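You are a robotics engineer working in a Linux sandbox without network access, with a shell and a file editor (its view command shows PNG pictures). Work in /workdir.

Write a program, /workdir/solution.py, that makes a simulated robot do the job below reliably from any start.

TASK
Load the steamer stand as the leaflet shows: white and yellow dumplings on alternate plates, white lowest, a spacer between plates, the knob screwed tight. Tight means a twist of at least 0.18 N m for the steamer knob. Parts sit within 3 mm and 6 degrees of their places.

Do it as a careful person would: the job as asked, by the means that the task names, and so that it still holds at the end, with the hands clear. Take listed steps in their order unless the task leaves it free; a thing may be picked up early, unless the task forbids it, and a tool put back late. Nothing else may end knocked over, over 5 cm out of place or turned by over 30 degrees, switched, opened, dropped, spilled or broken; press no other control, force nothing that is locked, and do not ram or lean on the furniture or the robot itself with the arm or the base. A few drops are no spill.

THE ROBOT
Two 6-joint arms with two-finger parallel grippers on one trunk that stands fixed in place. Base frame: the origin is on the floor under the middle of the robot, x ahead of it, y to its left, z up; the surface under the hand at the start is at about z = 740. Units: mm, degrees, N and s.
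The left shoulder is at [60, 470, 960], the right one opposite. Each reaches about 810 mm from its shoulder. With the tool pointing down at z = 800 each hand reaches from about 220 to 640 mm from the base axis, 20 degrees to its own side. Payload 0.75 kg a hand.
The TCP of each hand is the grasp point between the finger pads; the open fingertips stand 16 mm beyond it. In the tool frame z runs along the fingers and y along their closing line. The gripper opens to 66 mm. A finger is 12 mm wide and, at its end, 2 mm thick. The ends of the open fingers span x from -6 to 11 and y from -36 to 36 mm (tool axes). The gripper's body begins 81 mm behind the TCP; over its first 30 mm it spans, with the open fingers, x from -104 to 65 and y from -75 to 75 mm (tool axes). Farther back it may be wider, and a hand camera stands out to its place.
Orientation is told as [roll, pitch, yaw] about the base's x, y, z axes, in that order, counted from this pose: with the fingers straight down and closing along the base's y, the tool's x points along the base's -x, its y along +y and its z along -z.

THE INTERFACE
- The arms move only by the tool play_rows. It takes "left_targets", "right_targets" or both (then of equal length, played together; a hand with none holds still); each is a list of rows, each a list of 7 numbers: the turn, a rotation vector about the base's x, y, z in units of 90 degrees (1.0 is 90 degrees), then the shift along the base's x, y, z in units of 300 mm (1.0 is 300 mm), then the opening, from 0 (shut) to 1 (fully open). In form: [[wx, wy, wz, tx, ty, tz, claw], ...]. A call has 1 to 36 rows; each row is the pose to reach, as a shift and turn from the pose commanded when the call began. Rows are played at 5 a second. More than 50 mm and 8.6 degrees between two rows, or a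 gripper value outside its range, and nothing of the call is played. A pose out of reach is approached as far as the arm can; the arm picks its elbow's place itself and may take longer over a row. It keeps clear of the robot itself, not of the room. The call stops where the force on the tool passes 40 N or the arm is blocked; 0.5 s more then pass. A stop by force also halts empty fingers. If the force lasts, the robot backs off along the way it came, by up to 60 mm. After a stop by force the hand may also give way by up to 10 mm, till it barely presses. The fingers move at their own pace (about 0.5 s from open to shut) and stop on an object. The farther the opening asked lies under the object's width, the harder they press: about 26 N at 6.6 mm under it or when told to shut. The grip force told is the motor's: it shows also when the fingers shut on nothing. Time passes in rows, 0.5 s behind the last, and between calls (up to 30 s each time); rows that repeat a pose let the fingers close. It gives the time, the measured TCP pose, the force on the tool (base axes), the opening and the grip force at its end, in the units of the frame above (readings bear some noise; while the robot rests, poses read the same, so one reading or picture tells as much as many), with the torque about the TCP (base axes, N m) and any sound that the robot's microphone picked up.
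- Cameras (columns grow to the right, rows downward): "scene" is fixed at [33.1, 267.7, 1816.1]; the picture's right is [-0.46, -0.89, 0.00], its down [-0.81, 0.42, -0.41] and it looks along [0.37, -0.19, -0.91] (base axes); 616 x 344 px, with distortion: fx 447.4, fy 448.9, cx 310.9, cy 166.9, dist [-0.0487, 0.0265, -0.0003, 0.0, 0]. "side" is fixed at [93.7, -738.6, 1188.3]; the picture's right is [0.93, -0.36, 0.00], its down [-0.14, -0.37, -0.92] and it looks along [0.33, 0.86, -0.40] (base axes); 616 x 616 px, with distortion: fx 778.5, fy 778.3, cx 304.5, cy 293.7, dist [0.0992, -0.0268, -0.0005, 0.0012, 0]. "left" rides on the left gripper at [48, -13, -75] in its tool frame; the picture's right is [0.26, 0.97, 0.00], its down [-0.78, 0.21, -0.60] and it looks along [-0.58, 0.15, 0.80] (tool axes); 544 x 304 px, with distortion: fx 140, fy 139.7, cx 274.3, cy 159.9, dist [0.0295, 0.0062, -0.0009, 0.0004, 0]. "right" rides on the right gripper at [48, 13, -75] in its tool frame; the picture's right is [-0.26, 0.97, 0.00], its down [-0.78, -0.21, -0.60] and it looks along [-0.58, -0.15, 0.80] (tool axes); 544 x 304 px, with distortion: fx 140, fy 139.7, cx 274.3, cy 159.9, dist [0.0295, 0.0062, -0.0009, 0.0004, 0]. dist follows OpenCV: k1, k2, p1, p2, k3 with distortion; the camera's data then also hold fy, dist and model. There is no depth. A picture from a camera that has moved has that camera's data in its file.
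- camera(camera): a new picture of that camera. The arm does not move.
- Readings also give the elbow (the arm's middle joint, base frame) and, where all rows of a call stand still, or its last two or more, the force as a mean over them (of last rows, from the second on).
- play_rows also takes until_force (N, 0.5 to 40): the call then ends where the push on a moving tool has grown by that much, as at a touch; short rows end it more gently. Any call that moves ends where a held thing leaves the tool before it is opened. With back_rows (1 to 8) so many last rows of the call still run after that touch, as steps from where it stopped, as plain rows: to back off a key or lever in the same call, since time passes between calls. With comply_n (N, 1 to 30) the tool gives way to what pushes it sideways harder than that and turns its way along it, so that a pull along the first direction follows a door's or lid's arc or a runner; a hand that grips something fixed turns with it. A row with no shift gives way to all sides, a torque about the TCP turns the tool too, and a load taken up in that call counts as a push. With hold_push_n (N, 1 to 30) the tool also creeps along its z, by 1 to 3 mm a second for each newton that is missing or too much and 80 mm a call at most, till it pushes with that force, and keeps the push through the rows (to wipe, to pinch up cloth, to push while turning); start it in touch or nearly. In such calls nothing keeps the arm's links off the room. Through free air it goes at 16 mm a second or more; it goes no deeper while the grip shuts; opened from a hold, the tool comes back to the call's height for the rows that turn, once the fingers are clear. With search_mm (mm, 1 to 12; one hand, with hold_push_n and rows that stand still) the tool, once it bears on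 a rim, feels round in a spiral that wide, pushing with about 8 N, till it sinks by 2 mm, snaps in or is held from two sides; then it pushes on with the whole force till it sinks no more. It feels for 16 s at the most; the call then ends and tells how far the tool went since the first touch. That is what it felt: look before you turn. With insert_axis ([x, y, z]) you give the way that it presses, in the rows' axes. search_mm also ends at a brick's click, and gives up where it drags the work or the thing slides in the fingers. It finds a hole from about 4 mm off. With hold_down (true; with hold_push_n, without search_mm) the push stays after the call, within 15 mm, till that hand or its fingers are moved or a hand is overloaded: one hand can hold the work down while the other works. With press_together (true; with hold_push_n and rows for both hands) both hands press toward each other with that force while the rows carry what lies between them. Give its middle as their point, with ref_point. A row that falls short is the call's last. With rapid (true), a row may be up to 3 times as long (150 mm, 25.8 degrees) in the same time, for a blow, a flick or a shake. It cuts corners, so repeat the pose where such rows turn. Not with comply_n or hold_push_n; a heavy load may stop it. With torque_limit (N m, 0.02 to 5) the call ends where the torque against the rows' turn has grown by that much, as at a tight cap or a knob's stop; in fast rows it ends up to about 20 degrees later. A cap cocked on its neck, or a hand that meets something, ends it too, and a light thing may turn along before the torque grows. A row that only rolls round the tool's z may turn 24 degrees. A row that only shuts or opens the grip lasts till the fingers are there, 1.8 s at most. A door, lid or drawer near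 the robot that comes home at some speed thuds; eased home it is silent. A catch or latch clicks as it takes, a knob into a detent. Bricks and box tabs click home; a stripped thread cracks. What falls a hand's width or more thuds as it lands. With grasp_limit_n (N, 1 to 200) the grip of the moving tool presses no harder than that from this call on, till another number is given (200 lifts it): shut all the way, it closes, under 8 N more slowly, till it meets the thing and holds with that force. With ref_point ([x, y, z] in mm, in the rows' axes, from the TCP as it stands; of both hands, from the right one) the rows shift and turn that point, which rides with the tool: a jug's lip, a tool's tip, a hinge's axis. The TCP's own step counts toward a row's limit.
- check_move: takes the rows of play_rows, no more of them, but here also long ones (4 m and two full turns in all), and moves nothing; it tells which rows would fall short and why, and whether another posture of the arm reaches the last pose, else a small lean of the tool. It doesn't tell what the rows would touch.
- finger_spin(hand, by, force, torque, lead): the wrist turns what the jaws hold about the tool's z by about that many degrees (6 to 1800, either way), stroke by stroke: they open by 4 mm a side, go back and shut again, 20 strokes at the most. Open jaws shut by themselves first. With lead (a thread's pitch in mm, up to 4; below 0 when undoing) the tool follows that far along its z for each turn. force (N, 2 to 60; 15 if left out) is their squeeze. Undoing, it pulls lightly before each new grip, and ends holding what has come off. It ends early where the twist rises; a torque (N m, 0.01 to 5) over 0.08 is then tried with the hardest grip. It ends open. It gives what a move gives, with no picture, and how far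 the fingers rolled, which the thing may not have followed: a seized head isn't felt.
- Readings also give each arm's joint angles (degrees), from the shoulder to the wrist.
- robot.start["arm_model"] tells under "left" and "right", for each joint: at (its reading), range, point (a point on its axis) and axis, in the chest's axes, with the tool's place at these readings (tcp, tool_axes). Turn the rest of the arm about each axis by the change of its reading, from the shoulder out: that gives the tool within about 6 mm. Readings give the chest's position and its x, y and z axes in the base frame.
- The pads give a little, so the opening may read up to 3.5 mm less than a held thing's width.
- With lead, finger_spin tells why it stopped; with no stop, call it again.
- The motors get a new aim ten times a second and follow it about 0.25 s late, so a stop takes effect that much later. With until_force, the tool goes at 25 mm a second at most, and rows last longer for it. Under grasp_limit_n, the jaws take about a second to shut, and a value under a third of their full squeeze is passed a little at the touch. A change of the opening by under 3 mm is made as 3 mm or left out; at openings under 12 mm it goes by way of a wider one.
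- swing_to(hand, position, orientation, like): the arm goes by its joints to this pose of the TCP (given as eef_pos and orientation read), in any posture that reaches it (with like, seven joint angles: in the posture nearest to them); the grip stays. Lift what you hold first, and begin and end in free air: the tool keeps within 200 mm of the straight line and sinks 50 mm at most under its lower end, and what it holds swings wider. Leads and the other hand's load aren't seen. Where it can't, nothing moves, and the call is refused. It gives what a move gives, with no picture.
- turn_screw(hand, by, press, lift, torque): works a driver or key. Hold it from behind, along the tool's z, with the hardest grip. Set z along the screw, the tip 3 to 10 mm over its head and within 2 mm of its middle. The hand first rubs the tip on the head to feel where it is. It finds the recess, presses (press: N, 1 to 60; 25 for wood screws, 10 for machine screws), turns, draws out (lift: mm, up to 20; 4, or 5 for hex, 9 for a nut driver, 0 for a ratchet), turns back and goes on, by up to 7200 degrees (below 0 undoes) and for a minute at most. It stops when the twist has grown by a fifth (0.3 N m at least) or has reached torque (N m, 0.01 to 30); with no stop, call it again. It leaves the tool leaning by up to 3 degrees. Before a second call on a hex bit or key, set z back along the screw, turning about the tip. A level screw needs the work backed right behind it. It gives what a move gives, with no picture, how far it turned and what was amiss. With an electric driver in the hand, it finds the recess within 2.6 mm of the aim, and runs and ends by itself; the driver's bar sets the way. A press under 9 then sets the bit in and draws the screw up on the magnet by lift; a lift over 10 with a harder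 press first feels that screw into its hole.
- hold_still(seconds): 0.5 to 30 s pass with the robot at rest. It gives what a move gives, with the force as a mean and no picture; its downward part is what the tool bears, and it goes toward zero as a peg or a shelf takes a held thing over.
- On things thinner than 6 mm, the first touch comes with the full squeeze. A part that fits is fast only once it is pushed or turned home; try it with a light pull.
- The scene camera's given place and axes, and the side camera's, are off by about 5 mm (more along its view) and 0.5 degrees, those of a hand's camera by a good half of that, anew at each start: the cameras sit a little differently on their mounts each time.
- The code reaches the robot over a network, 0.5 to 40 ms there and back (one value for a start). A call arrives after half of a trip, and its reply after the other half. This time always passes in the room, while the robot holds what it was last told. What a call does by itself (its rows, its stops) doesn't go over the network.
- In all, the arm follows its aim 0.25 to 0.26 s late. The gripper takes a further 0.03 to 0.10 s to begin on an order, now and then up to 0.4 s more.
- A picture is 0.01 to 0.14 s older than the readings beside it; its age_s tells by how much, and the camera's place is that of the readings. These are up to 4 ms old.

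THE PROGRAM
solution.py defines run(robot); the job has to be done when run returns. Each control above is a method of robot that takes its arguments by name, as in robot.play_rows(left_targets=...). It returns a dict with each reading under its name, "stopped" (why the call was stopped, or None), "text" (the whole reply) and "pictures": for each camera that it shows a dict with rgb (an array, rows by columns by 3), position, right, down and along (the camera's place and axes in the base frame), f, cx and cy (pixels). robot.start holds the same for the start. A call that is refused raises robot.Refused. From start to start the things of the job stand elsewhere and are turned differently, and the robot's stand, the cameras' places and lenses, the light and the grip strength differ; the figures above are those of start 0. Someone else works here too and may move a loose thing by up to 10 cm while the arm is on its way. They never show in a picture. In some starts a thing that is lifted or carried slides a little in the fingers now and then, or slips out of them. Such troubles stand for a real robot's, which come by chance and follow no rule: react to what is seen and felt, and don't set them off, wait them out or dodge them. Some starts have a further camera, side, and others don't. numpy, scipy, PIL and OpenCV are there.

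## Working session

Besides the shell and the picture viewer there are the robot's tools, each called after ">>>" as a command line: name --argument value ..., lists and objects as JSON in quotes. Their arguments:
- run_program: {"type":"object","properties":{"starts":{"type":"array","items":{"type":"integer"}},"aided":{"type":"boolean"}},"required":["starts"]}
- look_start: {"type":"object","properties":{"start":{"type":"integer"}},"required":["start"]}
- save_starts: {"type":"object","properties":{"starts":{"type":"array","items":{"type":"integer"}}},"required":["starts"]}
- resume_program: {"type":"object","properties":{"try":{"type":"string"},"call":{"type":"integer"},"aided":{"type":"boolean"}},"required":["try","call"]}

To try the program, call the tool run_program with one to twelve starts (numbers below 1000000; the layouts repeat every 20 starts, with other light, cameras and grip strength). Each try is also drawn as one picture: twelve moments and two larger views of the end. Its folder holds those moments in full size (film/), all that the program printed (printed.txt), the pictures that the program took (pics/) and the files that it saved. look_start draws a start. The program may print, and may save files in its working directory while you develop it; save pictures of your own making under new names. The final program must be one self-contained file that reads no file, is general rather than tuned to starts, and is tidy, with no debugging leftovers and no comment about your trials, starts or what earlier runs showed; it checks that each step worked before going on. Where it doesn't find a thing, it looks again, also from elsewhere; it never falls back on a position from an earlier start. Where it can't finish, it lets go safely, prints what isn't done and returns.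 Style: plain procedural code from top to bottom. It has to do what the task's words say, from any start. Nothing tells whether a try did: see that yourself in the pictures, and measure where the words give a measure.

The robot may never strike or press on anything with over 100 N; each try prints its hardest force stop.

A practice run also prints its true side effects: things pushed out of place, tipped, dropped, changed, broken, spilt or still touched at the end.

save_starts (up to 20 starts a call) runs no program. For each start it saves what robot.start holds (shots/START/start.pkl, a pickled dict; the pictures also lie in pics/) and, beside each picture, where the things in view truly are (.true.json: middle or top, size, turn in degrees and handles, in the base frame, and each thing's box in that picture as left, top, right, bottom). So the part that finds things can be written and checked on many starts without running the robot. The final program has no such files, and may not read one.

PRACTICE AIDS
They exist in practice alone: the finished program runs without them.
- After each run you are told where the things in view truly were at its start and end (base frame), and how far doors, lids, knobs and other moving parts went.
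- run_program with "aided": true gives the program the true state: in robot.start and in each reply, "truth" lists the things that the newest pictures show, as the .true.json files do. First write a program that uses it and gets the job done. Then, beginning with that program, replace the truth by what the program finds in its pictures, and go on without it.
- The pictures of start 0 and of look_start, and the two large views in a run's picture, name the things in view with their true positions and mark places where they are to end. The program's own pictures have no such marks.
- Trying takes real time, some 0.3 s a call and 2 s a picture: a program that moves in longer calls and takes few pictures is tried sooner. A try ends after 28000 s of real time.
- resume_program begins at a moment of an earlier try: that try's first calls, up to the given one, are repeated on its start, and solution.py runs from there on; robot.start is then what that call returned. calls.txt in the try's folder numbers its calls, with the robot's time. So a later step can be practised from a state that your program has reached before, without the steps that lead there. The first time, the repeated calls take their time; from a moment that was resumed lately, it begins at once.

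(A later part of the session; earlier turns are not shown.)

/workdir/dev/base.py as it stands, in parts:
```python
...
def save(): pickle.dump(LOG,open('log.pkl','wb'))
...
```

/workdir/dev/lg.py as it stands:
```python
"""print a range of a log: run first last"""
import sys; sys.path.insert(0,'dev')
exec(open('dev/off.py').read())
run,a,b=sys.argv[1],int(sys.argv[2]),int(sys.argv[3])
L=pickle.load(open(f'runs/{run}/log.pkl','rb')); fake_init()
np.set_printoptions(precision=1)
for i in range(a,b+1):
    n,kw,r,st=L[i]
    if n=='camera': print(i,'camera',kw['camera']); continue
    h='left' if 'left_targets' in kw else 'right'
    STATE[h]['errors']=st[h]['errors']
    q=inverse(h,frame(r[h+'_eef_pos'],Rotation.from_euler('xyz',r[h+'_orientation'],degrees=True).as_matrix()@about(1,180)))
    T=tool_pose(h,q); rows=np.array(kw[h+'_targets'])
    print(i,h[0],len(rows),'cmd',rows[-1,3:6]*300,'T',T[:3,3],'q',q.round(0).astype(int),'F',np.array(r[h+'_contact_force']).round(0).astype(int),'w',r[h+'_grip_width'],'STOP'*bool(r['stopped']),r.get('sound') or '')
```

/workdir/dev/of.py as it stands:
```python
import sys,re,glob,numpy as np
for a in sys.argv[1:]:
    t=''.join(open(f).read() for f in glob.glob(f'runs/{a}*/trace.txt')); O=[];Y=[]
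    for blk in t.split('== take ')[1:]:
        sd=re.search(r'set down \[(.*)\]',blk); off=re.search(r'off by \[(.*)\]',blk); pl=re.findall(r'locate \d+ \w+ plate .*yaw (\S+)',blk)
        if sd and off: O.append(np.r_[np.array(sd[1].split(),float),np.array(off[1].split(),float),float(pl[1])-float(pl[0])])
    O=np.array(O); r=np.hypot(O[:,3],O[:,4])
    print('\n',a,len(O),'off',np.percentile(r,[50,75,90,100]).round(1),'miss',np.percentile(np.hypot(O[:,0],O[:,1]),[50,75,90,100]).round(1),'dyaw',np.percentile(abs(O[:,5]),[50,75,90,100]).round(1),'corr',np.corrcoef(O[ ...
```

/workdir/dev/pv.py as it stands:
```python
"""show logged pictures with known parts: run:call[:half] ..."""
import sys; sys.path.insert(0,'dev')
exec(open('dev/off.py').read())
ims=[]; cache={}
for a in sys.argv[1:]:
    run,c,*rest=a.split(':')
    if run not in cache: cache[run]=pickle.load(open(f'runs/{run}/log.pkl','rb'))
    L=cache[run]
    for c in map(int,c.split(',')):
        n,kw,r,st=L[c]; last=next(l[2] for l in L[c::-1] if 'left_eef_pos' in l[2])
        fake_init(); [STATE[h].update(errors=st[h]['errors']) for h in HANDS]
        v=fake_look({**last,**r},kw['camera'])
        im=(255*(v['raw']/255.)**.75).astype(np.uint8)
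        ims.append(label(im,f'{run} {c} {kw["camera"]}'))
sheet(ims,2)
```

>>> run_program --starts '[59,60,61,62,64,65,66,67,70,78]'

```text
start 59: the program ran to its end; ended at 1252 s after 805 calls; force stops 0; side effects: none; picture: runs/027_start59/film.png
truly, at the start (base frame, mm): steamer stand middle [514.0, 46.0, 826.0], turned -102.0 degrees; steamer plate middle [360.0, 263.0, 754.0], turned -92.0 degrees; white dumpling middle [371.0, -128.0, 759.0], turned 4.0 degrees; white dumpling middle [349.0, -184.0, 759.0], turned 30.0 degrees; white dumpling middle [328.0, -237.0, 759.0], turned -72.0 degrees; brass spacer middle [381.0, 66.0, 750.0], turned -129.0 degrees; steamer plate middle [547.0, 265.0, 754.0], turned -70.0 degrees; yellow dumpling middle [476.0, -168.0, 759.0], turned -18.0 degrees; yellow dumpling middle [456.0, -222.0, 759.0], turned -177.0 degrees; yellow dumpling middle [436.0, -277.0, 759.0], turned 102.0 degrees; brass spacer middle [384.0, 112.0, 750.0], turned -93.0 degrees; steamer plate middle [353.0, 468.0, 754.0], turned -40.0 degrees; white dumpling middle [423.0, -149.0, 759.0], turned -142.0 degrees; white dumpling middle [403.0, -201.0, 759.0], turned -8.0 degrees; white dumpling middle [382.0, -255.0, 759.0], turned 32.0 degrees; brass spacer middle [390.0, -32.0, 750.0], turned -83.0 degrees
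truly, at the end (base frame, mm): steamer stand middle [345.0, 17.0, 826.0], turned -103.0 degrees; steamer plate middle [345.0, 17.0, 763.0], turned -63.0 degrees; white dumpling middle [382.0, 36.0, 768.0], turned -50.0 degrees; white dumpling middle [342.0, -27.0, 768.0], turned 8.0 degrees; white dumpling middle [310.0, 39.0, 852.0], turned 15.0 degrees; brass spacer middle [345.0, 16.0, 872.0], turned -134.0 degrees; steamer plate middle [345.0, 17.0, 805.0], turned -123.0 degrees; yellow dumpling middle [347.0, 59.0, 810.0], turned -9.0 degrees; yellow dumpling middle [381.0, -8.0, 810.0], turned 170.0 degrees; yellow dumpling middle [378.0, -6.0, 894.0], turned 30.0 degrees; brass spacer middle [345.0, 17.0, 788.0], turned -86.0 degrees; steamer plate middle [345.0, 16.0, 847.0], turned 177.0 degrees; white dumpling middle [308.0, 41.0, 769.0], turned -89.0 degrees; white dumpling middle [382.0, 36.0, 852.0], turned 50.0 degrees; white dumpling middle [342.0, -27.0, 852.0], turned 99.0 degrees; brass spacer middle [345.0, 17.0, 830.0], turned -83.0 degrees
Mishap: the knob is not where it should be.
The steamer is loaded and its knob is tight.
calls 806 pics 178 cpu 121

start 60: the program ran to its end; ended at 1081 s after 749 calls; force stops 0; side effects: none; picture: runs/027_start60/film.png
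truly, at the start (base frame, mm): steamer stand middle [384.0, 64.0, 826.0], turned -95.0 degrees; steamer plate middle [266.0, 275.0, 754.0], turned -90.0 degrees; white dumpling middle [351.0, -130.0, 759.0], turned 5.0 degrees; white dumpling middle [330.0, -186.0, 759.0], turned 31.0 degrees; white dumpling middle [308.0, -239.0, 759.0], turned -72.0 degrees; brass spacer middle [286.0, 122.0, 750.0], turned -115.0 degrees; steamer plate middle [457.0, 266.0, 754.0], turned -60.0 degrees; yellow dumpling middle [457.0, -170.0, 759.0], turned -18.0 degrees; yellow dumpling middle [437.0, -223.0, 759.0], turned -177.0 degrees; yellow dumpling middle [417.0, -279.0, 759.0], turned 103.0 degrees; brass spacer middle [272.0, 78.0, 750.0], turned -75.0 degrees; steamer plate middle [258.0, 474.0, 754.0], turned -40.0 degrees; white dumpling middle [404.0, -151.0, 759.0], turned -142.0 degrees; white dumpling middle [383.0, -203.0, 759.0], turned -8.0 degrees; white dumpling middle [363.0, -257.0, 759.0], turned 32.0 degrees; brass spacer middle [308.0, -52.0, 750.0], turned -90.0 degrees
truly, at the end (base frame, mm): steamer stand middle [376.0, 45.0, 826.0], turned -97.0 degrees; steamer plate middle [376.0, 45.0, 805.0], turned 175.0 degrees; white dumpling middle [379.0, 87.0, 768.0], turned -31.0 degrees; white dumpling middle [338.0, 27.0, 768.0], turned -12.0 degrees; white dumpling middle [410.0, 19.0, 852.0], turned -136.0 degrees; brass spacer middle [376.0, 45.0, 788.0], turned -99.0 degrees; steamer plate middle [376.0, 45.0, 763.0], turned -125.0 degrees; yellow dumpling middle [414.0, 63.0, 810.0], turned -1.0 degrees; yellow dumpling middle [340.0, 70.0, 810.0], turned -111.0 degrees; yellow dumpling middle [342.0, 68.0, 894.0], turned -172.0 degrees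; brass spacer middle [376.0, 45.0, 830.0], turned -90.0 degrees; steamer plate middle [376.0, 45.0, 847.0], turned 112.0 degrees; white dumpling middle [410.0, 20.0, 768.0], turned -167.0 degrees; white dumpling middle [382.0, 87.0, 852.0], turned -74.0 degrees; white dumpling middle [337.0, 28.0, 852.0], turned -22.0 degrees; brass spacer middle [376.0, 45.0, 872.0], turned -140.0 degrees
The steamer is loaded and its knob is tight.
calls 750 pics 159 cpu 95

start 61: the program ran to its end; ended at 1074 s after 720 calls; force stops 0; side effects: none; picture: runs/027_start61/film.png
truly, at the start (base frame, mm): steamer stand middle [471.0, 15.0, 826.0], turned -74.0 degrees; steamer plate middle [308.0, 213.0, 754.0], turned -86.0 degrees; white dumpling middle [326.0, -209.0, 759.0], turned 31.0 degrees; white dumpling middle [332.0, -268.0, 759.0], turned 57.0 degrees; white dumpling middle [337.0, -325.0, 759.0], turned -45.0 degrees; brass spacer middle [324.0, -8.0, 750.0], turned -126.0 degrees; steamer plate middle [508.0, 229.0, 754.0], turned -71.0 degrees; yellow dumpling middle [438.0, -196.0, 759.0], turned 9.0 degrees; yellow dumpling middle [445.0, -253.0, 759.0], turned -150.0 degrees; yellow dumpling middle [452.0, -311.0, 759.0], turned 129.0 degrees; brass spacer middle [278.0, 60.0, 750.0], turned -67.0 degrees; steamer plate middle [316.0, 405.0, 754.0], turned -40.0 degrees; white dumpling middle [382.0, -203.0, 759.0], turned -115.0 degrees; white dumpling middle [388.0, -259.0, 759.0], turned 19.0 degrees; white dumpling middle [394.0, -316.0, 759.0], turned 59.0 degrees; brass spacer middle [269.0, 20.0, 750.0], turned -89.0 degrees
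truly, at the end (base frame, mm): steamer stand middle [403.0, -73.0, 826.0], turned -72.0 degrees; steamer plate middle [403.0, -73.0, 763.0], turned -14.0 degrees; white dumpling middle [434.0, -102.0, 768.0], turned -30.0 degrees; white dumpling middle [412.0, -31.0, 852.0], turned -14.0 degrees; white dumpling middle [363.0, -83.0, 852.0], turned 46.0 degrees; brass spacer middle [403.0, -73.0, 788.0], turned -106.0 degrees; steamer plate middle [403.0, -73.0, 847.0], turned -135.0 degrees; yellow dumpling middle [374.0, -41.0, 810.0], turned 37.0 degrees; yellow dumpling middle [393.0, -113.0, 810.0], turned -101.0 degrees; yellow dumpling middle [373.0, -43.0, 894.0], turned -163.0 degrees; brass spacer middle [403.0, -73.0, 872.0], turned -93.0 degrees; steamer plate middle [403.0, -73.0, 805.0], turned 44.0 degrees; white dumpling middle [413.0, -32.0, 768.0], turned -75.0 degrees; white dumpling middle [362.0, -84.0, 768.0], turned 57.0 degrees; white dumpling middle [431.0, -103.0, 852.0], turned -33.0 degrees; brass spacer middle [403.0, -73.0, 830.0], turned -111.0 degrees
The steamer is loaded and its knob is tight.
calls 721 pics 153 cpu 94

start 62: the program ran to its end; ended at 1120 s after 766 calls; force stops 0; side effects: none; picture: runs/027_start62/film.png
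truly, at the start (base frame, mm): steamer stand middle [516.0, 1.0, 826.0], turned -98.0 degrees; steamer plate middle [366.0, 225.0, 754.0], turned -90.0 degrees; white dumpling middle [351.0, -174.0, 759.0], turned 19.0 degrees; white dumpling middle [345.0, -233.0, 759.0], turned 46.0 degrees; white dumpling middle [338.0, -290.0, 759.0], turned -57.0 degrees; brass spacer middle [285.0, 110.0, 750.0], turned -59.0 degrees; steamer plate middle [569.0, 211.0, 754.0], turned -72.0 degrees; yellow dumpling middle [463.0, -185.0, 759.0], turned -3.0 degrees; yellow dumpling middle [458.0, -241.0, 759.0], turned -162.0 degrees; yellow dumpling middle [453.0, -300.0, 759.0], turned 117.0 degrees; brass spacer middle [358.0, 76.0, 750.0], turned -88.0 degrees; steamer plate middle [366.0, 405.0, 754.0], turned -40.0 degrees; white dumpling middle [407.0, -180.0, 759.0], turned -127.0 degrees; white dumpling middle [401.0, -236.0, 759.0], turned 7.0 degrees; white dumpling middle [395.0, -293.0, 759.0], turned 47.0 degrees; brass spacer middle [393.0, -90.0, 750.0], turned 170.0 degrees
truly, at the end (base frame, mm): steamer stand middle [408.0, -62.0, 826.0], turned -113.0 degrees; steamer plate middle [408.0, -62.0, 805.0], turned -21.0 degrees; white dumpling middle [380.0, -29.0, 768.0], turned 58.0 degrees; white dumpling middle [451.0, -56.0, 852.0], turned 114.0 degrees; white dumpling middle [382.0, -30.0, 852.0], turned 16.0 degrees; brass spacer middle [408.0, -62.0, 872.0], turned -89.0 degrees; steamer plate middle [408.0, -62.0, 847.0], turned -81.0 degrees; yellow dumpling middle [433.0, -96.0, 810.0], turned -26.0 degrees; yellow dumpling middle [365.0, -69.0, 810.0], turned -145.0 degrees; yellow dumpling middle [436.0, -94.0, 894.0], turned 167.0 degrees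; brass spacer middle [408.0, -62.0, 830.0], turned -118.0 degrees; steamer plate middle [407.0, -62.0, 763.0], turned 159.0 degrees; white dumpling middle [448.0, -54.0, 768.0], turned -128.0 degrees; white dumpling middle [391.0, -101.0, 768.0], turned -31.0 degrees; white dumpling middle [393.0, -102.0, 852.0], turned 94.0 degrees; brass spacer middle [408.0, -62.0, 788.0], turned 157.0 degrees
The steamer is loaded and its knob is tight.
calls 767 pics 165 cpu 101

start 64: the program ran to its end; ended at 1396 s after 977 calls; force stops 0; side effects: none; picture: runs/027_start64/film.png
truly, at the start (base frame, mm): steamer stand middle [448.0, -59.0, 826.0], turned -116.0 degrees; steamer plate middle [316.0, 175.0, 754.0], turned -90.0 degrees; white dumpling middle [341.0, -274.0, 759.0], turned 29.0 degrees; white dumpling middle [345.0, -334.0, 759.0], turned 55.0 degrees; white dumpling middle [348.0, -391.0, 759.0], turned -47.0 degrees; brass spacer middle [264.0, 66.0, 750.0], turned -61.0 degrees; steamer plate middle [527.0, 185.0, 754.0], turned -82.0 degrees; yellow dumpling middle [453.0, -266.0, 759.0], turned 7.0 degrees; yellow dumpling middle [458.0, -322.0, 759.0], turned -152.0 degrees; yellow dumpling middle [463.0, -381.0, 759.0], turned 127.0 degrees; brass spacer middle [254.0, 2.0, 750.0], turned -88.0 degrees; steamer plate middle [316.0, 355.0, 754.0], turned -40.0 degrees; white dumpling middle [397.0, -271.0, 759.0], turned -117.0 degrees; white dumpling middle [401.0, -327.0, 759.0], turned 17.0 degrees; white dumpling middle [405.0, -384.0, 759.0], turned 57.0 degrees; brass spacer middle [236.0, -40.0, 750.0], turned -65.0 degrees
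truly, at the end (base frame, mm): steamer stand middle [424.0, -78.0, 826.0], turned -114.0 degrees; steamer plate middle [424.0, -78.0, 889.0], turned -19.0 degrees; white dumpling middle [396.0, -47.0, 768.0], turned 120.0 degrees; white dumpling middle [466.0, -70.0, 852.0], turned 155.0 degrees; white dumpling middle [409.0, -119.0, 852.0], turned -128.0 degrees; brass spacer middle [424.0, -79.0, 788.0], turned -56.0 degrees; steamer plate middle [424.0, -78.0, 805.0], turned -140.0 degrees; yellow dumpling middle [449.0, -111.0, 810.0], turned -5.0 degrees; yellow dumpling middle [438.0, -38.0, 810.0], turned -113.0 degrees; yellow dumpling middle [451.0, -111.0, 894.0], turned -162.0 degrees; brass spacer middle [424.0, -78.0, 830.0], turned -120.0 degrees; steamer plate middle [424.0, -79.0, 763.0], turned 42.0 degrees; white dumpling middle [465.0, -70.0, 768.0], turned -121.0 degrees; white dumpling middle [412.0, -119.0, 768.0], turned -15.0 degrees; white dumpling middle [396.0, -46.0, 852.0], turned 145.0 degrees; brass spacer middle [424.0, -78.0, 872.0], turned -105.0 degrees
Mishap: the plate slipped out of the fingers.
Mishap: the plate does not stay turned as it should.
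Mishap: the plate does not stay turned as it should.
The steamer is loaded and its knob is tight.
calls 978 pics 208 cpu 109

start 65: the program ran to its end; ended at 1287 s after 873 calls; force stops 0; side effects: none; picture: runs/027_start65/film.png
truly, at the start (base frame, mm): steamer stand middle [520.0, 22.0, 826.0], turned -86.0 degrees; steamer plate middle [366.0, 225.0, 754.0], turned -90.0 degrees; white dumpling middle [379.0, -214.0, 759.0], turned 23.0 degrees; white dumpling middle [376.0, -273.0, 759.0], turned 49.0 degrees; white dumpling middle [372.0, -330.0, 759.0], turned -54.0 degrees; brass spacer middle [397.0, 39.0, 750.0], turned -69.0 degrees; steamer plate middle [561.0, 222.0, 754.0], turned -75.0 degrees; yellow dumpling middle [492.0, -218.0, 759.0], turned 0.0 degrees; yellow dumpling middle [489.0, -275.0, 759.0], turned -159.0 degrees; yellow dumpling middle [487.0, -334.0, 759.0], turned 121.0 degrees; brass spacer middle [414.0, 95.0, 750.0], turned -77.0 degrees; steamer plate middle [366.0, 405.0, 754.0], turned -40.0 degrees; white dumpling middle [435.0, -217.0, 759.0], turned -124.0 degrees; white dumpling middle [432.0, -273.0, 759.0], turned 10.0 degrees; white dumpling middle [429.0, -330.0, 759.0], turned 50.0 degrees; brass spacer middle [329.0, 57.0, 750.0], turned -82.0 degrees
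truly, at the end (base frame, mm): steamer stand middle [423.0, -71.0, 826.0], turned -85.0 degrees; steamer plate middle [423.0, -71.0, 847.0], turned 166.0 degrees; white dumpling middle [463.0, -59.0, 768.0], turned 20.0 degrees; white dumpling middle [463.0, -59.0, 852.0], turned 118.0 degrees; white dumpling middle [392.0, -43.0, 852.0], turned 13.0 degrees; brass spacer middle [423.0, -71.0, 788.0], turned -99.0 degrees; steamer plate middle [423.0, -71.0, 805.0], turned -132.0 degrees; yellow dumpling middle [432.0, -29.0, 810.0], turned 5.0 degrees; yellow dumpling middle [382.0, -85.0, 810.0], turned -131.0 degrees; yellow dumpling middle [454.0, -102.0, 894.0], turned 161.0 degrees; brass spacer middle [423.0, -71.0, 872.0], turned -117.0 degrees; steamer plate middle [423.0, -71.0, 763.0], turned 168.0 degrees; white dumpling middle [392.0, -42.0, 768.0], turned -70.0 degrees; white dumpling middle [413.0, -112.0, 768.0], turned 73.0 degrees; white dumpling middle [412.0, -113.0, 852.0], turned 118.0 degrees; brass spacer middle [423.0, -71.0, 830.0], turned -90.0 degrees
Mishap: the white dumpling is not where it should be.
The steamer is loaded and its knob is tight.
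calls 874 pics 190 cpu 114

start 66: the program ran to its end; ended at 1476 s after 959 calls; force stops 0; side effects: none; picture: runs/027_start66/film.png
truly, at the start (base frame, mm): steamer stand middle [546.0, -39.0, 826.0], turned -70.0 degrees; steamer plate middle [416.0, 175.0, 754.0], turned -90.0 degrees; white dumpling middle [446.0, -287.0, 759.0], turned 51.0 degrees; white dumpling middle [472.0, -341.0, 759.0], turned 77.0 degrees; white dumpling middle [495.0, -393.0, 759.0], turned -25.0 degrees; brass spacer middle [333.0, 16.0, 750.0], turned -99.0 degrees; steamer plate middle [598.0, 175.0, 754.0], turned -65.0 degrees; yellow dumpling middle [548.0, -238.0, 759.0], turned 29.0 degrees; yellow dumpling middle [572.0, -289.0, 759.0], turned -131.0 degrees; yellow dumpling middle [599.0, -341.0, 759.0], turned 149.0 degrees; brass spacer middle [431.0, -49.0, 750.0], turned -63.0 degrees; steamer plate middle [411.0, 383.0, 754.0], turned -44.0 degrees; white dumpling middle [497.0, -263.0, 759.0], turned -96.0 degrees; white dumpling middle [521.0, -314.0, 759.0], turned 39.0 degrees; white dumpling middle [546.0, -366.0, 759.0], turned 78.0 degrees; brass spacer middle [396.0, 35.0, 750.0], turned -111.0 degrees
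truly, at the end (base frame, mm): steamer stand middle [429.0, -128.0, 826.0], turned -65.0 degrees; steamer plate middle [429.0, -129.0, 805.0], turned -85.0 degrees; white dumpling middle [448.0, -91.0, 768.0], turned -97.0 degrees; white dumpling middle [449.0, -92.0, 852.0], turned 14.0 degrees; white dumpling middle [385.0, -129.0, 852.0], turned 18.0 degrees; brass spacer middle [429.0, -128.0, 788.0], turned -79.0 degrees; steamer plate middle [429.0, -128.0, 889.0], turned -87.0 degrees; yellow dumpling middle [471.0, -126.0, 810.0], turned 67.0 degrees; yellow dumpling middle [411.0, -169.0, 810.0], turned -121.0 degrees; yellow dumpling middle [404.0, -93.0, 894.0], turned 179.0 degrees; brass spacer middle [429.0, -128.0, 872.0], turned -87.0 degrees; steamer plate middle [429.0, -129.0, 763.0], turned -147.0 degrees; white dumpling middle [451.0, -164.0, 768.0], turned -88.0 degrees; white dumpling middle [385.0, -130.0, 768.0], turned 69.0 degrees; white dumpling middle [451.0, -164.0, 852.0], turned 106.0 degrees; brass spacer middle [429.0, -128.0, 830.0], turned -121.0 degrees
Mishap: the white dumpling slipped out of the fingers.
Mishap: the white dumpling is not where it seemed to be.
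Mishap: the stand is not in sight.
Mishap: the white dumpling is not where it should be.
The steamer is loaded and its knob is tight.
calls 960 pics 213 cpu 162

start 67: the program ran to its end; ended at 1423 s after 930 calls; force stops 0; side effects: none; picture: runs/027_start67/film.png
truly, at the start (base frame, mm): steamer stand middle [489.0, 14.0, 826.0], turned -72.0 degrees; steamer plate middle [366.0, 225.0, 754.0], turned -90.0 degrees; white dumpling middle [331.0, -194.0, 759.0], turned 33.0 degrees; white dumpling middle [340.0, -253.0, 759.0], turned 59.0 degrees; white dumpling middle [346.0, -310.0, 759.0], turned -43.0 degrees; brass spacer middle [301.0, 84.0, 750.0], turned -90.0 degrees; steamer plate middle [548.0, 225.0, 754.0], turned -65.0 degrees; yellow dumpling middle [443.0, -178.0, 759.0], turned 11.0 degrees; yellow dumpling middle [451.0, -234.0, 759.0], turned -149.0 degrees; yellow dumpling middle [460.0, -293.0, 759.0], turned 131.0 degrees; brass spacer middle [372.0, 111.0, 750.0], turned -11.0 degrees; steamer plate middle [365.0, 442.0, 754.0], turned -40.0 degrees; white dumpling middle [387.0, -187.0, 759.0], turned -114.0 degrees; white dumpling middle [395.0, -243.0, 759.0], turned 21.0 degrees; white dumpling middle [402.0, -300.0, 759.0], turned 60.0 degrees; brass spacer middle [359.0, 26.0, 750.0], turned 64.0 degrees
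truly, at the end (base frame, mm): steamer stand middle [392.0, -62.0, 826.0], turned -75.0 degrees; steamer plate middle [392.0, -62.0, 847.0], turned -70.0 degrees; white dumpling middle [361.0, -33.0, 768.0], turned 87.0 degrees; white dumpling middle [432.0, -47.0, 852.0], turned 164.0 degrees; white dumpling middle [384.0, -104.0, 852.0], turned -124.0 degrees; brass spacer middle [392.0, -62.0, 788.0], turned -111.0 degrees; steamer plate middle [392.0, -62.0, 805.0], turned -131.0 degrees; yellow dumpling middle [424.0, -91.0, 810.0], turned 10.0 degrees; yellow dumpling middle [401.0, -19.0, 810.0], turned -139.0 degrees; yellow dumpling middle [424.0, -89.0, 894.0], turned 171.0 degrees; brass spacer middle [392.0, -62.0, 872.0], turned 17.0 degrees; steamer plate middle [392.0, -62.0, 763.0], turned 169.0 degrees; white dumpling middle [433.0, -48.0, 768.0], turned -114.0 degrees; white dumpling middle [383.0, -105.0, 768.0], turned 0.0 degrees; white dumpling middle [360.0, -35.0, 852.0], turned 133.0 degrees; brass spacer middle [392.0, -62.0, 830.0], turned 25.0 degrees
Mishap: the white dumpling is not where it should be.
Mishap: the white dumpling is not where it should be.
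The steamer is loaded and its knob is tight.
calls 931 pics 209 cpu 135

start 70: the program ran to its end; ended at 1258 s after 837 calls; force stops 0; side effects: none; picture: runs/027_start70/film.png
truly, at the start (base frame, mm): steamer stand middle [572.0, 56.0, 826.0], turned -89.0 degrees; steamer plate middle [416.0, 275.0, 754.0], turned -90.0 degrees; white dumpling middle [498.0, -120.0, 759.0], turned 15.0 degrees; white dumpling middle [487.0, -179.0, 759.0], turned 41.0 degrees; white dumpling middle [475.0, -234.0, 759.0], turned -62.0 degrees; brass spacer middle [339.0, 162.0, 750.0], turned -101.0 degrees; steamer plate middle [605.0, 241.0, 754.0], turned -66.0 degrees; yellow dumpling middle [609.0, -140.0, 759.0], turned -7.0 degrees; yellow dumpling middle [599.0, -196.0, 759.0], turned -167.0 degrees; yellow dumpling middle [589.0, -254.0, 759.0], turned 113.0 degrees; brass spacer middle [441.0, 122.0, 750.0], turned -91.0 degrees; steamer plate middle [413.0, 476.0, 754.0], turned -38.0 degrees; white dumpling middle [553.0, -131.0, 759.0], turned -132.0 degrees; white dumpling middle [542.0, -186.0, 759.0], turned 2.0 degrees; white dumpling middle [532.0, -242.0, 759.0], turned 42.0 degrees; brass spacer middle [368.0, 96.0, 750.0], turned -101.0 degrees
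truly, at the end (base frame, mm): steamer stand middle [396.0, 57.0, 826.0], turned -94.0 degrees; steamer plate middle [396.0, 58.0, 763.0], turned -127.0 degrees; white dumpling middle [401.0, 101.0, 768.0], turned 30.0 degrees; white dumpling middle [356.0, 41.0, 768.0], turned 75.0 degrees; white dumpling middle [428.0, 32.0, 852.0], turned 52.0 degrees; brass spacer middle [396.0, 58.0, 788.0], turned -154.0 degrees; steamer plate middle [396.0, 58.0, 805.0], turned -67.0 degrees; yellow dumpling middle [433.0, 72.0, 810.0], turned -112.0 degrees; yellow dumpling middle [361.0, 84.0, 810.0], turned -131.0 degrees; yellow dumpling middle [389.0, 17.0, 810.0], turned 139.0 degrees; brass spacer middle [396.0, 58.0, 830.0], turned -126.0 degrees; steamer plate middle [396.0, 58.0, 847.0], turned -8.0 degrees; white dumpling middle [429.0, 32.0, 768.0], turned -127.0 degrees; white dumpling middle [402.0, 101.0, 852.0], turned 88.0 degrees; white dumpling middle [357.0, 43.0, 852.0], turned 88.0 degrees; brass spacer middle [396.0, 58.0, 872.0], turned -84.0 degrees
Mishap: the plate is not where it should be.
The steamer is loaded and its knob is tight.
calls 838 pics 182 cpu 106

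start 78: the program ran to its end; ended at 1062 s after 695 calls; force stops 0; side effects: none; picture: runs/027_start78/film.png
truly, at the start (base frame, mm): steamer stand middle [484.0, -33.0, 826.0], turned -100.0 degrees; steamer plate middle [316.0, 175.0, 754.0], turned -90.0 degrees; white dumpling middle [392.0, -216.0, 759.0], turned 32.0 degrees; white dumpling middle [399.0, -276.0, 759.0], turned 58.0 degrees; white dumpling middle [404.0, -332.0, 759.0], turned -44.0 degrees; brass spacer middle [250.0, 35.0, 750.0], turned 132.0 degrees; steamer plate middle [503.0, 172.0, 754.0], turned -64.0 degrees; yellow dumpling middle [504.0, -203.0, 759.0], turned 10.0 degrees; yellow dumpling middle [511.0, -259.0, 759.0], turned -150.0 degrees; yellow dumpling middle [518.0, -318.0, 759.0], turned 130.0 degrees; brass spacer middle [356.0, -40.0, 750.0], turned -46.0 degrees; steamer plate middle [316.0, 355.0, 754.0], turned -40.0 degrees; white dumpling middle [448.0, -210.0, 759.0], turned -115.0 degrees; white dumpling middle [454.0, -266.0, 759.0], turned 20.0 degrees; white dumpling middle [460.0, -323.0, 759.0], turned 59.0 degrees; brass spacer middle [326.0, -87.0, 750.0], turned -146.0 degrees
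truly, at the end (base frame, mm): steamer stand middle [439.0, -81.0, 826.0], turned -95.0 degrees; steamer plate middle [439.0, -81.0, 805.0], turned -15.0 degrees; white dumpling middle [482.0, -70.0, 768.0], turned 20.0 degrees; white dumpling middle [480.0, -71.0, 852.0], turned 137.0 degrees; white dumpling middle [427.0, -122.0, 852.0], turned 25.0 degrees; brass spacer middle [439.0, -81.0, 872.0], turned 105.0 degrees; steamer plate middle [439.0, -81.0, 889.0], turned -138.0 degrees; yellow dumpling middle [451.0, -41.0, 810.0], turned -111.0 degrees; yellow dumpling middle [397.0, -93.0, 810.0], turned -133.0 degrees; yellow dumpling middle [469.0, -112.0, 894.0], turned 167.0 degrees; brass spacer middle [439.0, -81.0, 788.0], turned -27.0 degrees; steamer plate middle [439.0, -81.0, 763.0], turned 164.0 degrees; white dumpling middle [410.0, -51.0, 768.0], turned -86.0 degrees; white dumpling middle [427.0, -123.0, 768.0], turned 79.0 degrees; white dumpling middle [410.0, -51.0, 852.0], turned 119.0 degrees; brass spacer middle [439.0, -81.0, 830.0], turned -97.0 degrees
The steamer is loaded and its knob is tight.
calls 696 pics 147 cpu 100
```

```bash
cd /workdir; for d in runs/027_*; do echo -n "$d: "; grep screwed $d/trace.txt | tail -3 | awk '{printf "%s deg %s/%s; ", $2,$3,$4}'; echo; done; echo; grep -A4 "^stagger" runs/027_start64/trace.txt | grep -v "width" | cut -c1-120 | head -50; echo; grep -B3 -A3 "Mishap" runs/027_start66/trace.txt | cut -c1-150; python dev/of.py 027
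```

```text
runs/027_start59: 1867 deg 0.23/0.19; 1875 deg 0.27/0.23; 1883 deg 0.36/0.32; 
runs/027_start60: 1883 deg 0.25/0.20; 1891 deg 0.26/0.21; 1899 deg 0.33/0.29; 
runs/027_start61: 1867 deg 0.25/0.19; 1875 deg 0.31/0.25; 1883 deg 0.43/0.37; 
runs/027_start62: 1875 deg 0.23/0.19; 1883 deg 0.29/0.24; 1891 deg 0.41/0.37; 
runs/027_start64: 1858 deg 0.24/0.19; 1866 deg 0.25/0.20; 1874 deg 0.33/0.28; 
runs/027_start65: 1859 deg 0.17/0.13; 1867 deg 0.25/0.21; 1875 deg 0.32/0.28; 
runs/027_start66: 1837 deg 0.11/0.06; 1860 deg 0.22/0.17; 1868 deg 0.33/0.28; 
runs/027_start67: 1860 deg 0.23/0.18; 1868 deg 0.26/0.20; 1876 deg 0.37/0.32; 
runs/027_start70: 2003 deg 0.26/0.22; 2011 deg 0.23/0.18; 2019 deg 0.31/0.26; 
runs/027_start78: 1859 deg 0.21/0.16; 1867 deg 0.21/0.17; 1875 deg 0.34/0.29; 

stagger 8.42102969505288
== take plate 301 right head -10 tilt 47
  locate 303 right plate [426.58 -76.92 791.23] [-0.08 -0.46] yaw -56.6 score 0.86 share 0.94 
  locate 312 right plate [427.03 -76.52 791.21] [0.45 0.4 ] yaw -48.5 score 0.94 share 0.97 
--
stagger -2.5173491818444518
== take plate 463 right head 20 tilt 30
  locate 465 right plate [426.92 -76.45 833.22] [ 0.26 -0.48] yaw 14.4 score 0.89 share 0.91 
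  locate 474 right plate [427.06 -76.1  833.17] [0.14 0.36] yaw 11.7 score 0.92 share 0.95 
--
stagger -6.180432604349448
== take plate 614 right head 20 tilt 30
  locate 616 right plate [427.08 -76.24 875.17] [ 0.01 -0.37] yaw 78.1 score 0.87 share 0.88 
  locate 625 right plate [427.17 -76.99 875.23] [ 0.1  -0.75] yaw 79.1 score 0.89 share 0.89 
stagger -7.190229631684588
== take plate 626 right head 20 tilt 30
  locate 627 right plate [427.41 -77.08 875.18] [ 0.24 -0.1 ] yaw 79.1 score 0.87 share 0.88 
  locate 636 right plate [427.01 -76.88 875.18] [-0.4   0.21] yaw 79.2 score 0.89 share 0.92 
stagger -7.244127896246766
== take plate 637 right head 20 tilt 30
  locate 638 right plate [426.83 -77.13 875.08] [-0.18 -0.25] yaw 79.2 score 0.87 share 0.90 
  locate 647 right plate [427.03 -76.96 875.26] [0.19 0.17] yaw 79.9 score 0.89 share 0.93 
stagger -7.999644320919856
== take plate 648 right head 20 tilt 30
  locate 649 right plate [427.09 -76.82 875.2 ] [0.06 0.14] yaw 80.0 score 0.87 share 0.88 
  locate 658 right plate [426.83 -76.39 875.28] [-0.26  0.44] yaw 77.5 score 0.88 share 0.93 
stagger -5.520041470899116
== take plate 659 right head 20 tilt 30
  locate 660 right plate [426.74 -76.54 875.07] [-0.09 -0.15] yaw 77.5 score 0.86 share 0.88 
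  locate 669 right plate [426.43 -76.77 875.27] [-0.31 -0.23] yaw 80.9 score 0.89 share 0.89 
--
stagger -9.024585012696377
== take plate 683 right head 70 tilt 30
  locate 684 right plate [426.24 -76.64 875.12] [-0.3  -0.07] yaw 80.9 score 0.94 share 0.94 
  locate 693 right plate [426.74 -76.78 875.14] [ 0.5  -0.14] yaw 82.3 score 0.92 share 0.93 
stagger -10.38585085063687
== take plate 694 right head 70 tilt 30
  locate 695 right plate [426.5  -76.69 875.19] [-0.24  0.09] yaw 82.3 score 0.96 share 0.98 
  locate 704 right plate [426.47 -76.67 875.03] [-0.03  0.02] yaw 81.3 score 0.89 share 0.92 
stagger -9.325129914836964
== take plate 705 right head 70 tilt 30
  locate 706 right plate [426.53 -76.6  875.05] [0.06 0.07] yaw 81.3 score 0.94 share 0.97 
  locate 715 right plate [426.81 -76.57 875.19] [0.28 0.03] yaw 82.2 score 0.89 share 0.90 
stagger -10.229194616843586
== take plate 716 right head 70 tilt 30
  locate 717 right plate [426.59 -76.37 875.1 ] [-0.22  0.2 ] yaw 82.2 score 0.95 share 0.96 
  locate 726 right plate [426.42 -76.76 875.13] [-0.17 -0.39] yaw 81.0 score 0.91 share 0.93 
stagger -9.024086451529456
== take plate 727 right head 70 tilt 30
  locate 728 right plate [426.5  -76.61 875.28] [0.08 0.16] yaw 81.0 score 0.95 share 0.99 

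  width 27.8
  gauge 171 [ 2.78 -0.28 -0.52] [-0.    0.01  0.  ] share 0.43 0.64 width 28.3
  [call 174 play_rows stopped: stopped in row 6 (right hand): the held thing left the tool; the commanded pose is now the measured one]
Mishap: the white dumpling slipped out of the fingers.
  locate 189 right plate [ 449.41 -107.8   749.37] [-3.47 -8.  ] yaw -83.6 score 0.05 share 0.15 
  locate 189 right spacer [399.58  30.61 739.38] [ 0.51 -0.52] yaw 0.0 score 0.83 share 0.73 
  find white (499,-268,755)0.68L9 (499,-267,756)0.65L4 (457,-92,749)0.64
  examine 203 white 4 [457.78 -84.87 747.39] 752.6999999999999 [454.86 -88.59 764.09] lean 94 head 119 best 0.76 up 0.74 score 0.29
Mishap: the white dumpling is not where it seemed to be.
  locate 219 right plate [ 435.61 -124.19  749.5 ] [ 6.76 -9.09] yaw -48.9 score 0.49 share 0.36 
Mishap: the stand is not in sight.
  locate 235 right plate [ 435.87 -123.34  749.18] [ 7.02 -8.23] yaw -49.1 score 0.49 share 0.20 
  locate 235 right spacer [399.41  30.74 739.19] [-0.18  0.13] yaw 0.0 score 0.86 share 0.73 
  locate 235 right spacer [447.15  59.38 739.88] [ 0.8  -1.64] yaw 30.0 score 0.82 share 0.64 
--
  gauge 260 [-2.88  0.02  6.17] [-0.    0.06 -0.  ] share 0.51 0.63 width 29.3
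  set down [ 0.23  0.17 -0.04]
  locate 267 right white [352.12 -23.81 746.12] [-1.94 -6.29] yaw 81.2 score 0.27 share 0.20 lean 30
Mishap: the white dumpling is not where it should be.
  locate 278 right plate [ 435.66 -131.    749.61] [-1.47 -0.69] yaw -57.7 score 0.90 share 0.88 
  locate 278 left knob [354.34  60.46 740.16] [-0.92  0.14] yaw 50.0 score 0.88 share 0.92 
  locate 278 left spacer [399.44  30.41 739.26] [ 0.04 -0.33] yaw 0.0 score 0.90 share 0.72 

 027 149 off [1.1 1.6 2.2 4.4] miss [0.6 0.9 1.3 2. ] dyaw [0.1 0.2 0.7 4.2] corr 0.56
```

```bash
cd /workdir && python - <<'E'
from PIL import Image, ImageDraw
import glob
W=Image.new('RGB',(4*448,3*252))
for k,d in enumerate(sorted(glob.glob('runs/027_*'))):
    im=Image.open(sorted(glob.glob(d+'/film/*.png'))[-1]).convert('RGB').crop((0,20,640,380)).resize((448,252),Image.LANCZOS)
    ImageDraw.Draw(im).text((4,4),d[-2:],fill='yellow'); W.paste(im,((k%4)*448,(k//4)*252))
W.save('v/b.png')
E
```

```text
(no output)
```

View /workdir/v/b.png

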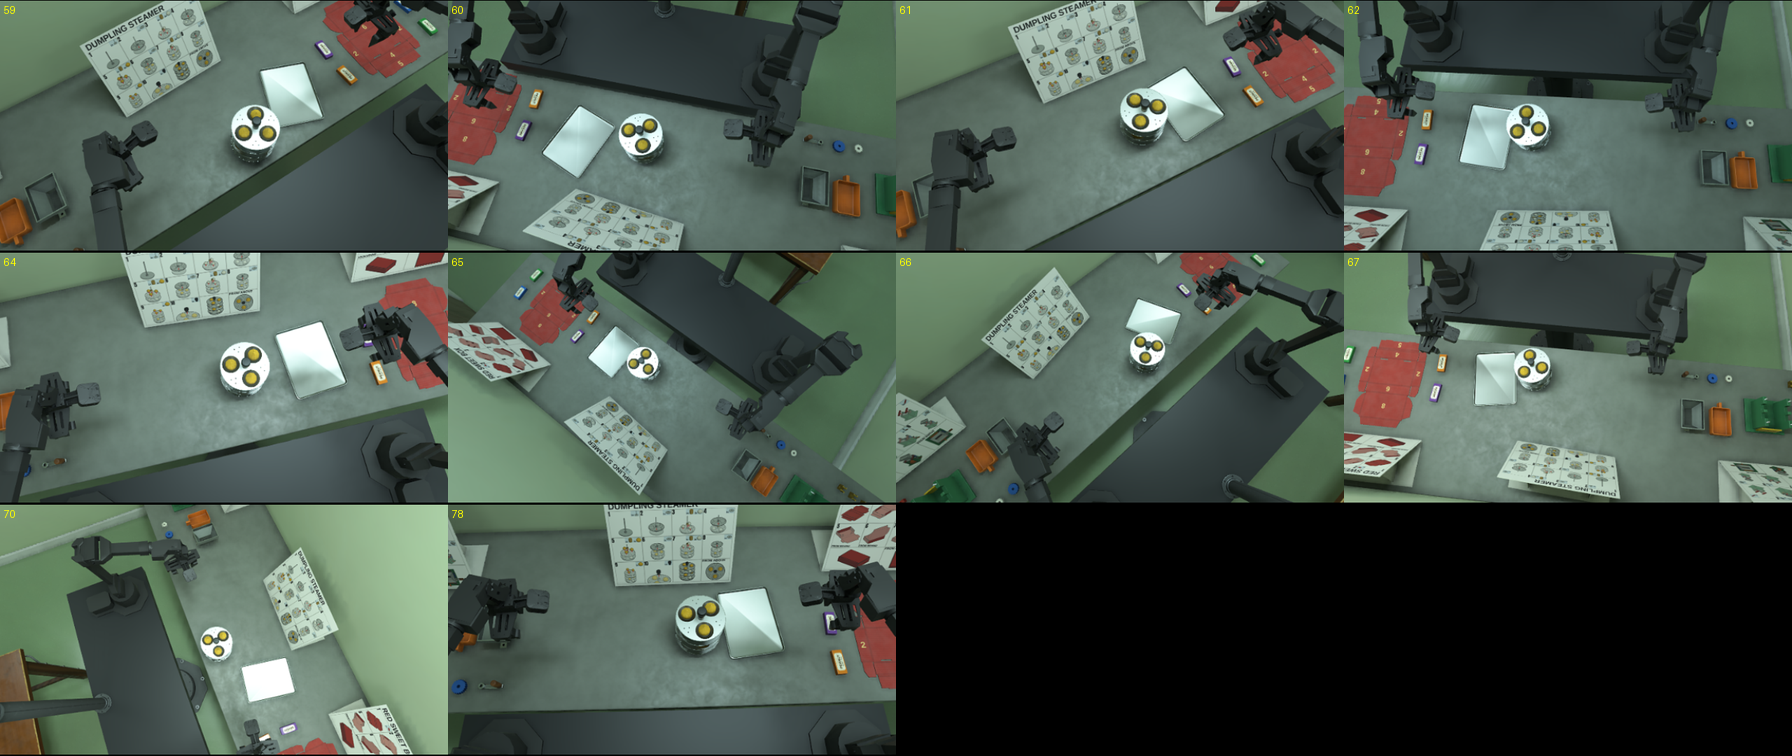

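```bash
cd /workdir && awk '/take white/{n++} n==1||n==2' runs/027_start66/trace.txt | head -16 | cut -c1-150; python dev/lg.py 027_start66 160 177 | cut -c1-140; python dev/pv.py 027_start66:171,189; echo; python dev/lg.py 027_start64 626 647 | cut -c1-130; grep -A3 "^stagger" runs/027_start64/trace.txt | grep "stagger\|take" | tail -6 | cut -c1-60
```

```text
== take white 164 right head -160 tilt 0
  locate 165 right white [ 448.22 -292.76  743.2 ] [-0.51  0.29] yaw 0.0 score 0.84 share 0.76 
  width 27.8
  gauge 171 [ 2.78 -0.28 -0.52] [-0.    0.01  0.  ] share 0.43 0.64 width 28.3
  [call 174 play_rows stopped: stopped in row 6 (right hand): the held thing left the tool; the commanded pose is now the measured one]
Mishap: the white dumpling slipped out of the fingers.
  locate 189 right plate [ 449.41 -107.8   749.37] [-3.47 -8.  ] yaw -83.6 score 0.05 share 0.15 
  locate 189 right spacer [399.58  30.61 739.38] [ 0.51 -0.52] yaw 0.0 score 0.83 share 0.73 
  find white (499,-268,755)0.68L9 (499,-267,756)0.65L4 (457,-92,749)0.64
  examine 203 white 4 [457.78 -84.87 747.39] 752.6999999999999 [454.86 -88.59 764.09] lean 94 head 119 best 0.76 up 0.74 score 0.29
Mishap: the white dumpling is not where it seemed to be.
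  locate 219 right plate [ 435.61 -124.19  749.5 ] [ 6.76 -9.09] yaw -48.9 score 0.49 share 0.36 
Mishap: the stand is not in sight.
  locate 235 right plate [ 435.87 -123.34  749.18] [ 7.02 -8.23] yaw -49.1 score 0.49 share 0.20 
  locate 235 right spacer [399.41  30.74 739.19] [-0.18  0.13] yaw 0.0 score 0.86 share 0.73 
  locate 235 right spacer [447.15  59.38 739.88] [ 0.8  -1.64] yaw 30.0 score 0.82 share 0.64 
160 r 3 cmd [0. 0. 0.] T [ 454.2 -105.3  795.6] q [27 44 88 68 52 69] F [-3 -3  3] w 32.4  
161 r 9 cmd [ -4.9   0.8 181.3] T [ 454.3 -104.7  953.2] q [27 28 83 56 63 91] F [ 0  0 -7] w 32.4  
162 r 2 cmd [0. 0. 0.] T [ 454.3 -104.3  953.7] q [27 28 83 57 63 91] F [ 0  1 -6] w 66.0  
163 camera right
164 r 17 cmd [  -6.3 -185.3 -159.9] T [ 451.1 -292.   814. ] q [ 23  28 100   4  53  10] F [ 9  4 -5] w 42.0  
165 camera right
166 r 3 cmd [ -5.9  -0.9 -39.8] T [ 450.  -291.9  789.1] q [ 23  31 101   5  49  10] F [2 1 5] w 42.0  
167 r 3 cmd [  0.1  -0.4 -13.8] T [ 449.7 -291.9  775. ] q [ 23  33 101   5  47  10] F [2 1 5] w 42.0  
168 r 3 cmd [ 0.2 -0.3 -7.7] T [ 449.3 -291.7  767.2] q [ 23  33 101   5  46  10] F [2 1 4] w 42.0  
169 r 3 cmd [0. 0. 0.] T [ 448.7 -291.5  766.6] q [ 24  33 101   5  46  10] F [0 0 4] w 27.8  
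170 r 5 cmd [ 6.6  4.9 63.5] T [ 448.9 -291.3  812.6] q [ 23  28 100   5  53  10] F [-1  0 -8] w 28.3  
171 camera right
172 r 10 cmd [-10.   -3.7 220.4] T [ 449.3 -291.5 1032.3] q [23 14 77  4 90 10] F [ 1  1 -7] w 28.3  
173 r 9 cmd [-14.7 183.6 -96.3] T [ 434.4 -106.1  948. ] q [ 43  55  24   4 117  10] F [-16 -15  -4] w 28.3  
174 r 8 cmd [  45.8   46.2 -130.3] T [469.1 -70.  838.7] q [43 58 38  4 88 10] F [-8 -7  0] w 0.0 STOP 
175 r 2 cmd [0. 0. 0.] T [469.7 -69.4 842.4] q [43 58 37  4 89 10] F [-16 -14  -1] w 12.0  
176 r 6 cmd [-1.3 -1.9 53. ] T [469.3 -70.2 898.6] q [ 43  59  25   4 101  10] F [-18 -16  -2] w 12.0  
177 r 3 cmd [-40.2 -40.   44.2] T [ 431.8 -110.   924.6] q [ 43  56  26   4 116  10] F [20 18 -1] w 12.2  

626 r 3 cmd [-0.5 -2.8 -4.1] T [422.4 -78.9 954.4] q [  52   20   88  -19   49 -132] F [10 15  0] w 31.9  
627 camera right
628 r 3 cmd [  0.7  -0.7 -44.3] T [421.8 -78.9 930.4] q [  52   22   90  -21   45 -130] F [2 4 6] w 31.9  
629 r 3 cmd [  0.1  -0.3 -14.2] T [422.3 -79.1 916.4] q [  52   23   92  -21   43 -129] F [2 3 6] w 31.9  
630 r 3 cmd [-1.2  0.8 -8.3] T [422.3 -79.1 907.4] q [  52   23   92  -22   42 -128] F [2 2 6] w 31.9  
631 r 3 cmd [0. 0. 0.] T [422.2 -78.7 907. ] q [  52   24   92  -22   42 -127] F [-1 -3  3] w 17.1  
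632 r 3 cmd [1.7 3.  3.4] T [421.9 -78.2 907. ] q [  53   25   90  -26   45 -118] F [ -7 -12  -1] w 17.1  
633 r 3 cmd [0. 0. 0.] T [421.6 -78.2 906.8] q [  54   25   90  -26   46 -117] F [ -9 -13  -1] w 32.2  
634 r 3 cmd [-2.1  0.4 66.1] T [421.5 -77.1 950.5] q [  54   22   86  -23   53 -121] F [ 1 -1 -9] w 32.2  
635 r 2 cmd [0. 0. 0.] T [420.8 -76.4 952.1] q [  54   22   86  -23   53 -122] F [ 4  3 -6] w 66.1  
636 camera right
637 r 3 cmd [-0.4 -4.2 -1.7] T [421.3 -78.4 954.9] q [  52   20   88  -19   49 -132] F [11 15  0] w 31.9  
638 camera right
639 r 3 cmd [  0.6  -1.  -44.5] T [420.4 -80.3 931. ] q [  52   21   91  -20   45 -130] F [1 1 5] w 31.9  
640 r 3 cmd [ -0.    0.7 -14.5] T [421.  -79.3 917.1] q [  52   23   92  -21   43 -129] F [1 3 6] w 31.9  
641 r 3 cmd [-0.5  0.5 -8.5] T [420.7 -79.4 908.3] q [  52   23   93  -22   42 -128] F [2 2 6] w 31.9  
642 r 3 cmd [0. 0. 0.] T [421.  -79.1 907.6] q [  52   23   93  -22   41 -128] F [3 5 7] w 17.6  
643 r 3 cmd [1.5 2.8 3.6] T [420.9 -78.4 907.6] q [  53   24   91  -26   45 -119] F [ -8 -12   1] w 17.1  
644 r 3 cmd [0. 0. 0.] T [420.5 -78.9 907.2] q [  53   24   91  -25   45 -119] F [ -7 -12   0] w 32.2  
645 r 3 cmd [-1.2 -0.6 65.7] T [419.3 -80.7 951.9] q [  53   21   88  -23   51 -122] F [ 0 -1 -9] w 32.2  
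646 r 2 cmd [0. 0. 0.] T [418.3 -79.9 953.5] q [  53   21   87  -23   52 -123] F [ 0 -1 -8] w 66.1  
647 camera right
stagger -10.229194616843586
== take plate 716 right head 70 tilt 30
stagger -9.024086451529456
== take plate 727 right head 70 tilt 30
stagger -11.94910305981955
== take plate 751 right head 90 tilt 37
```

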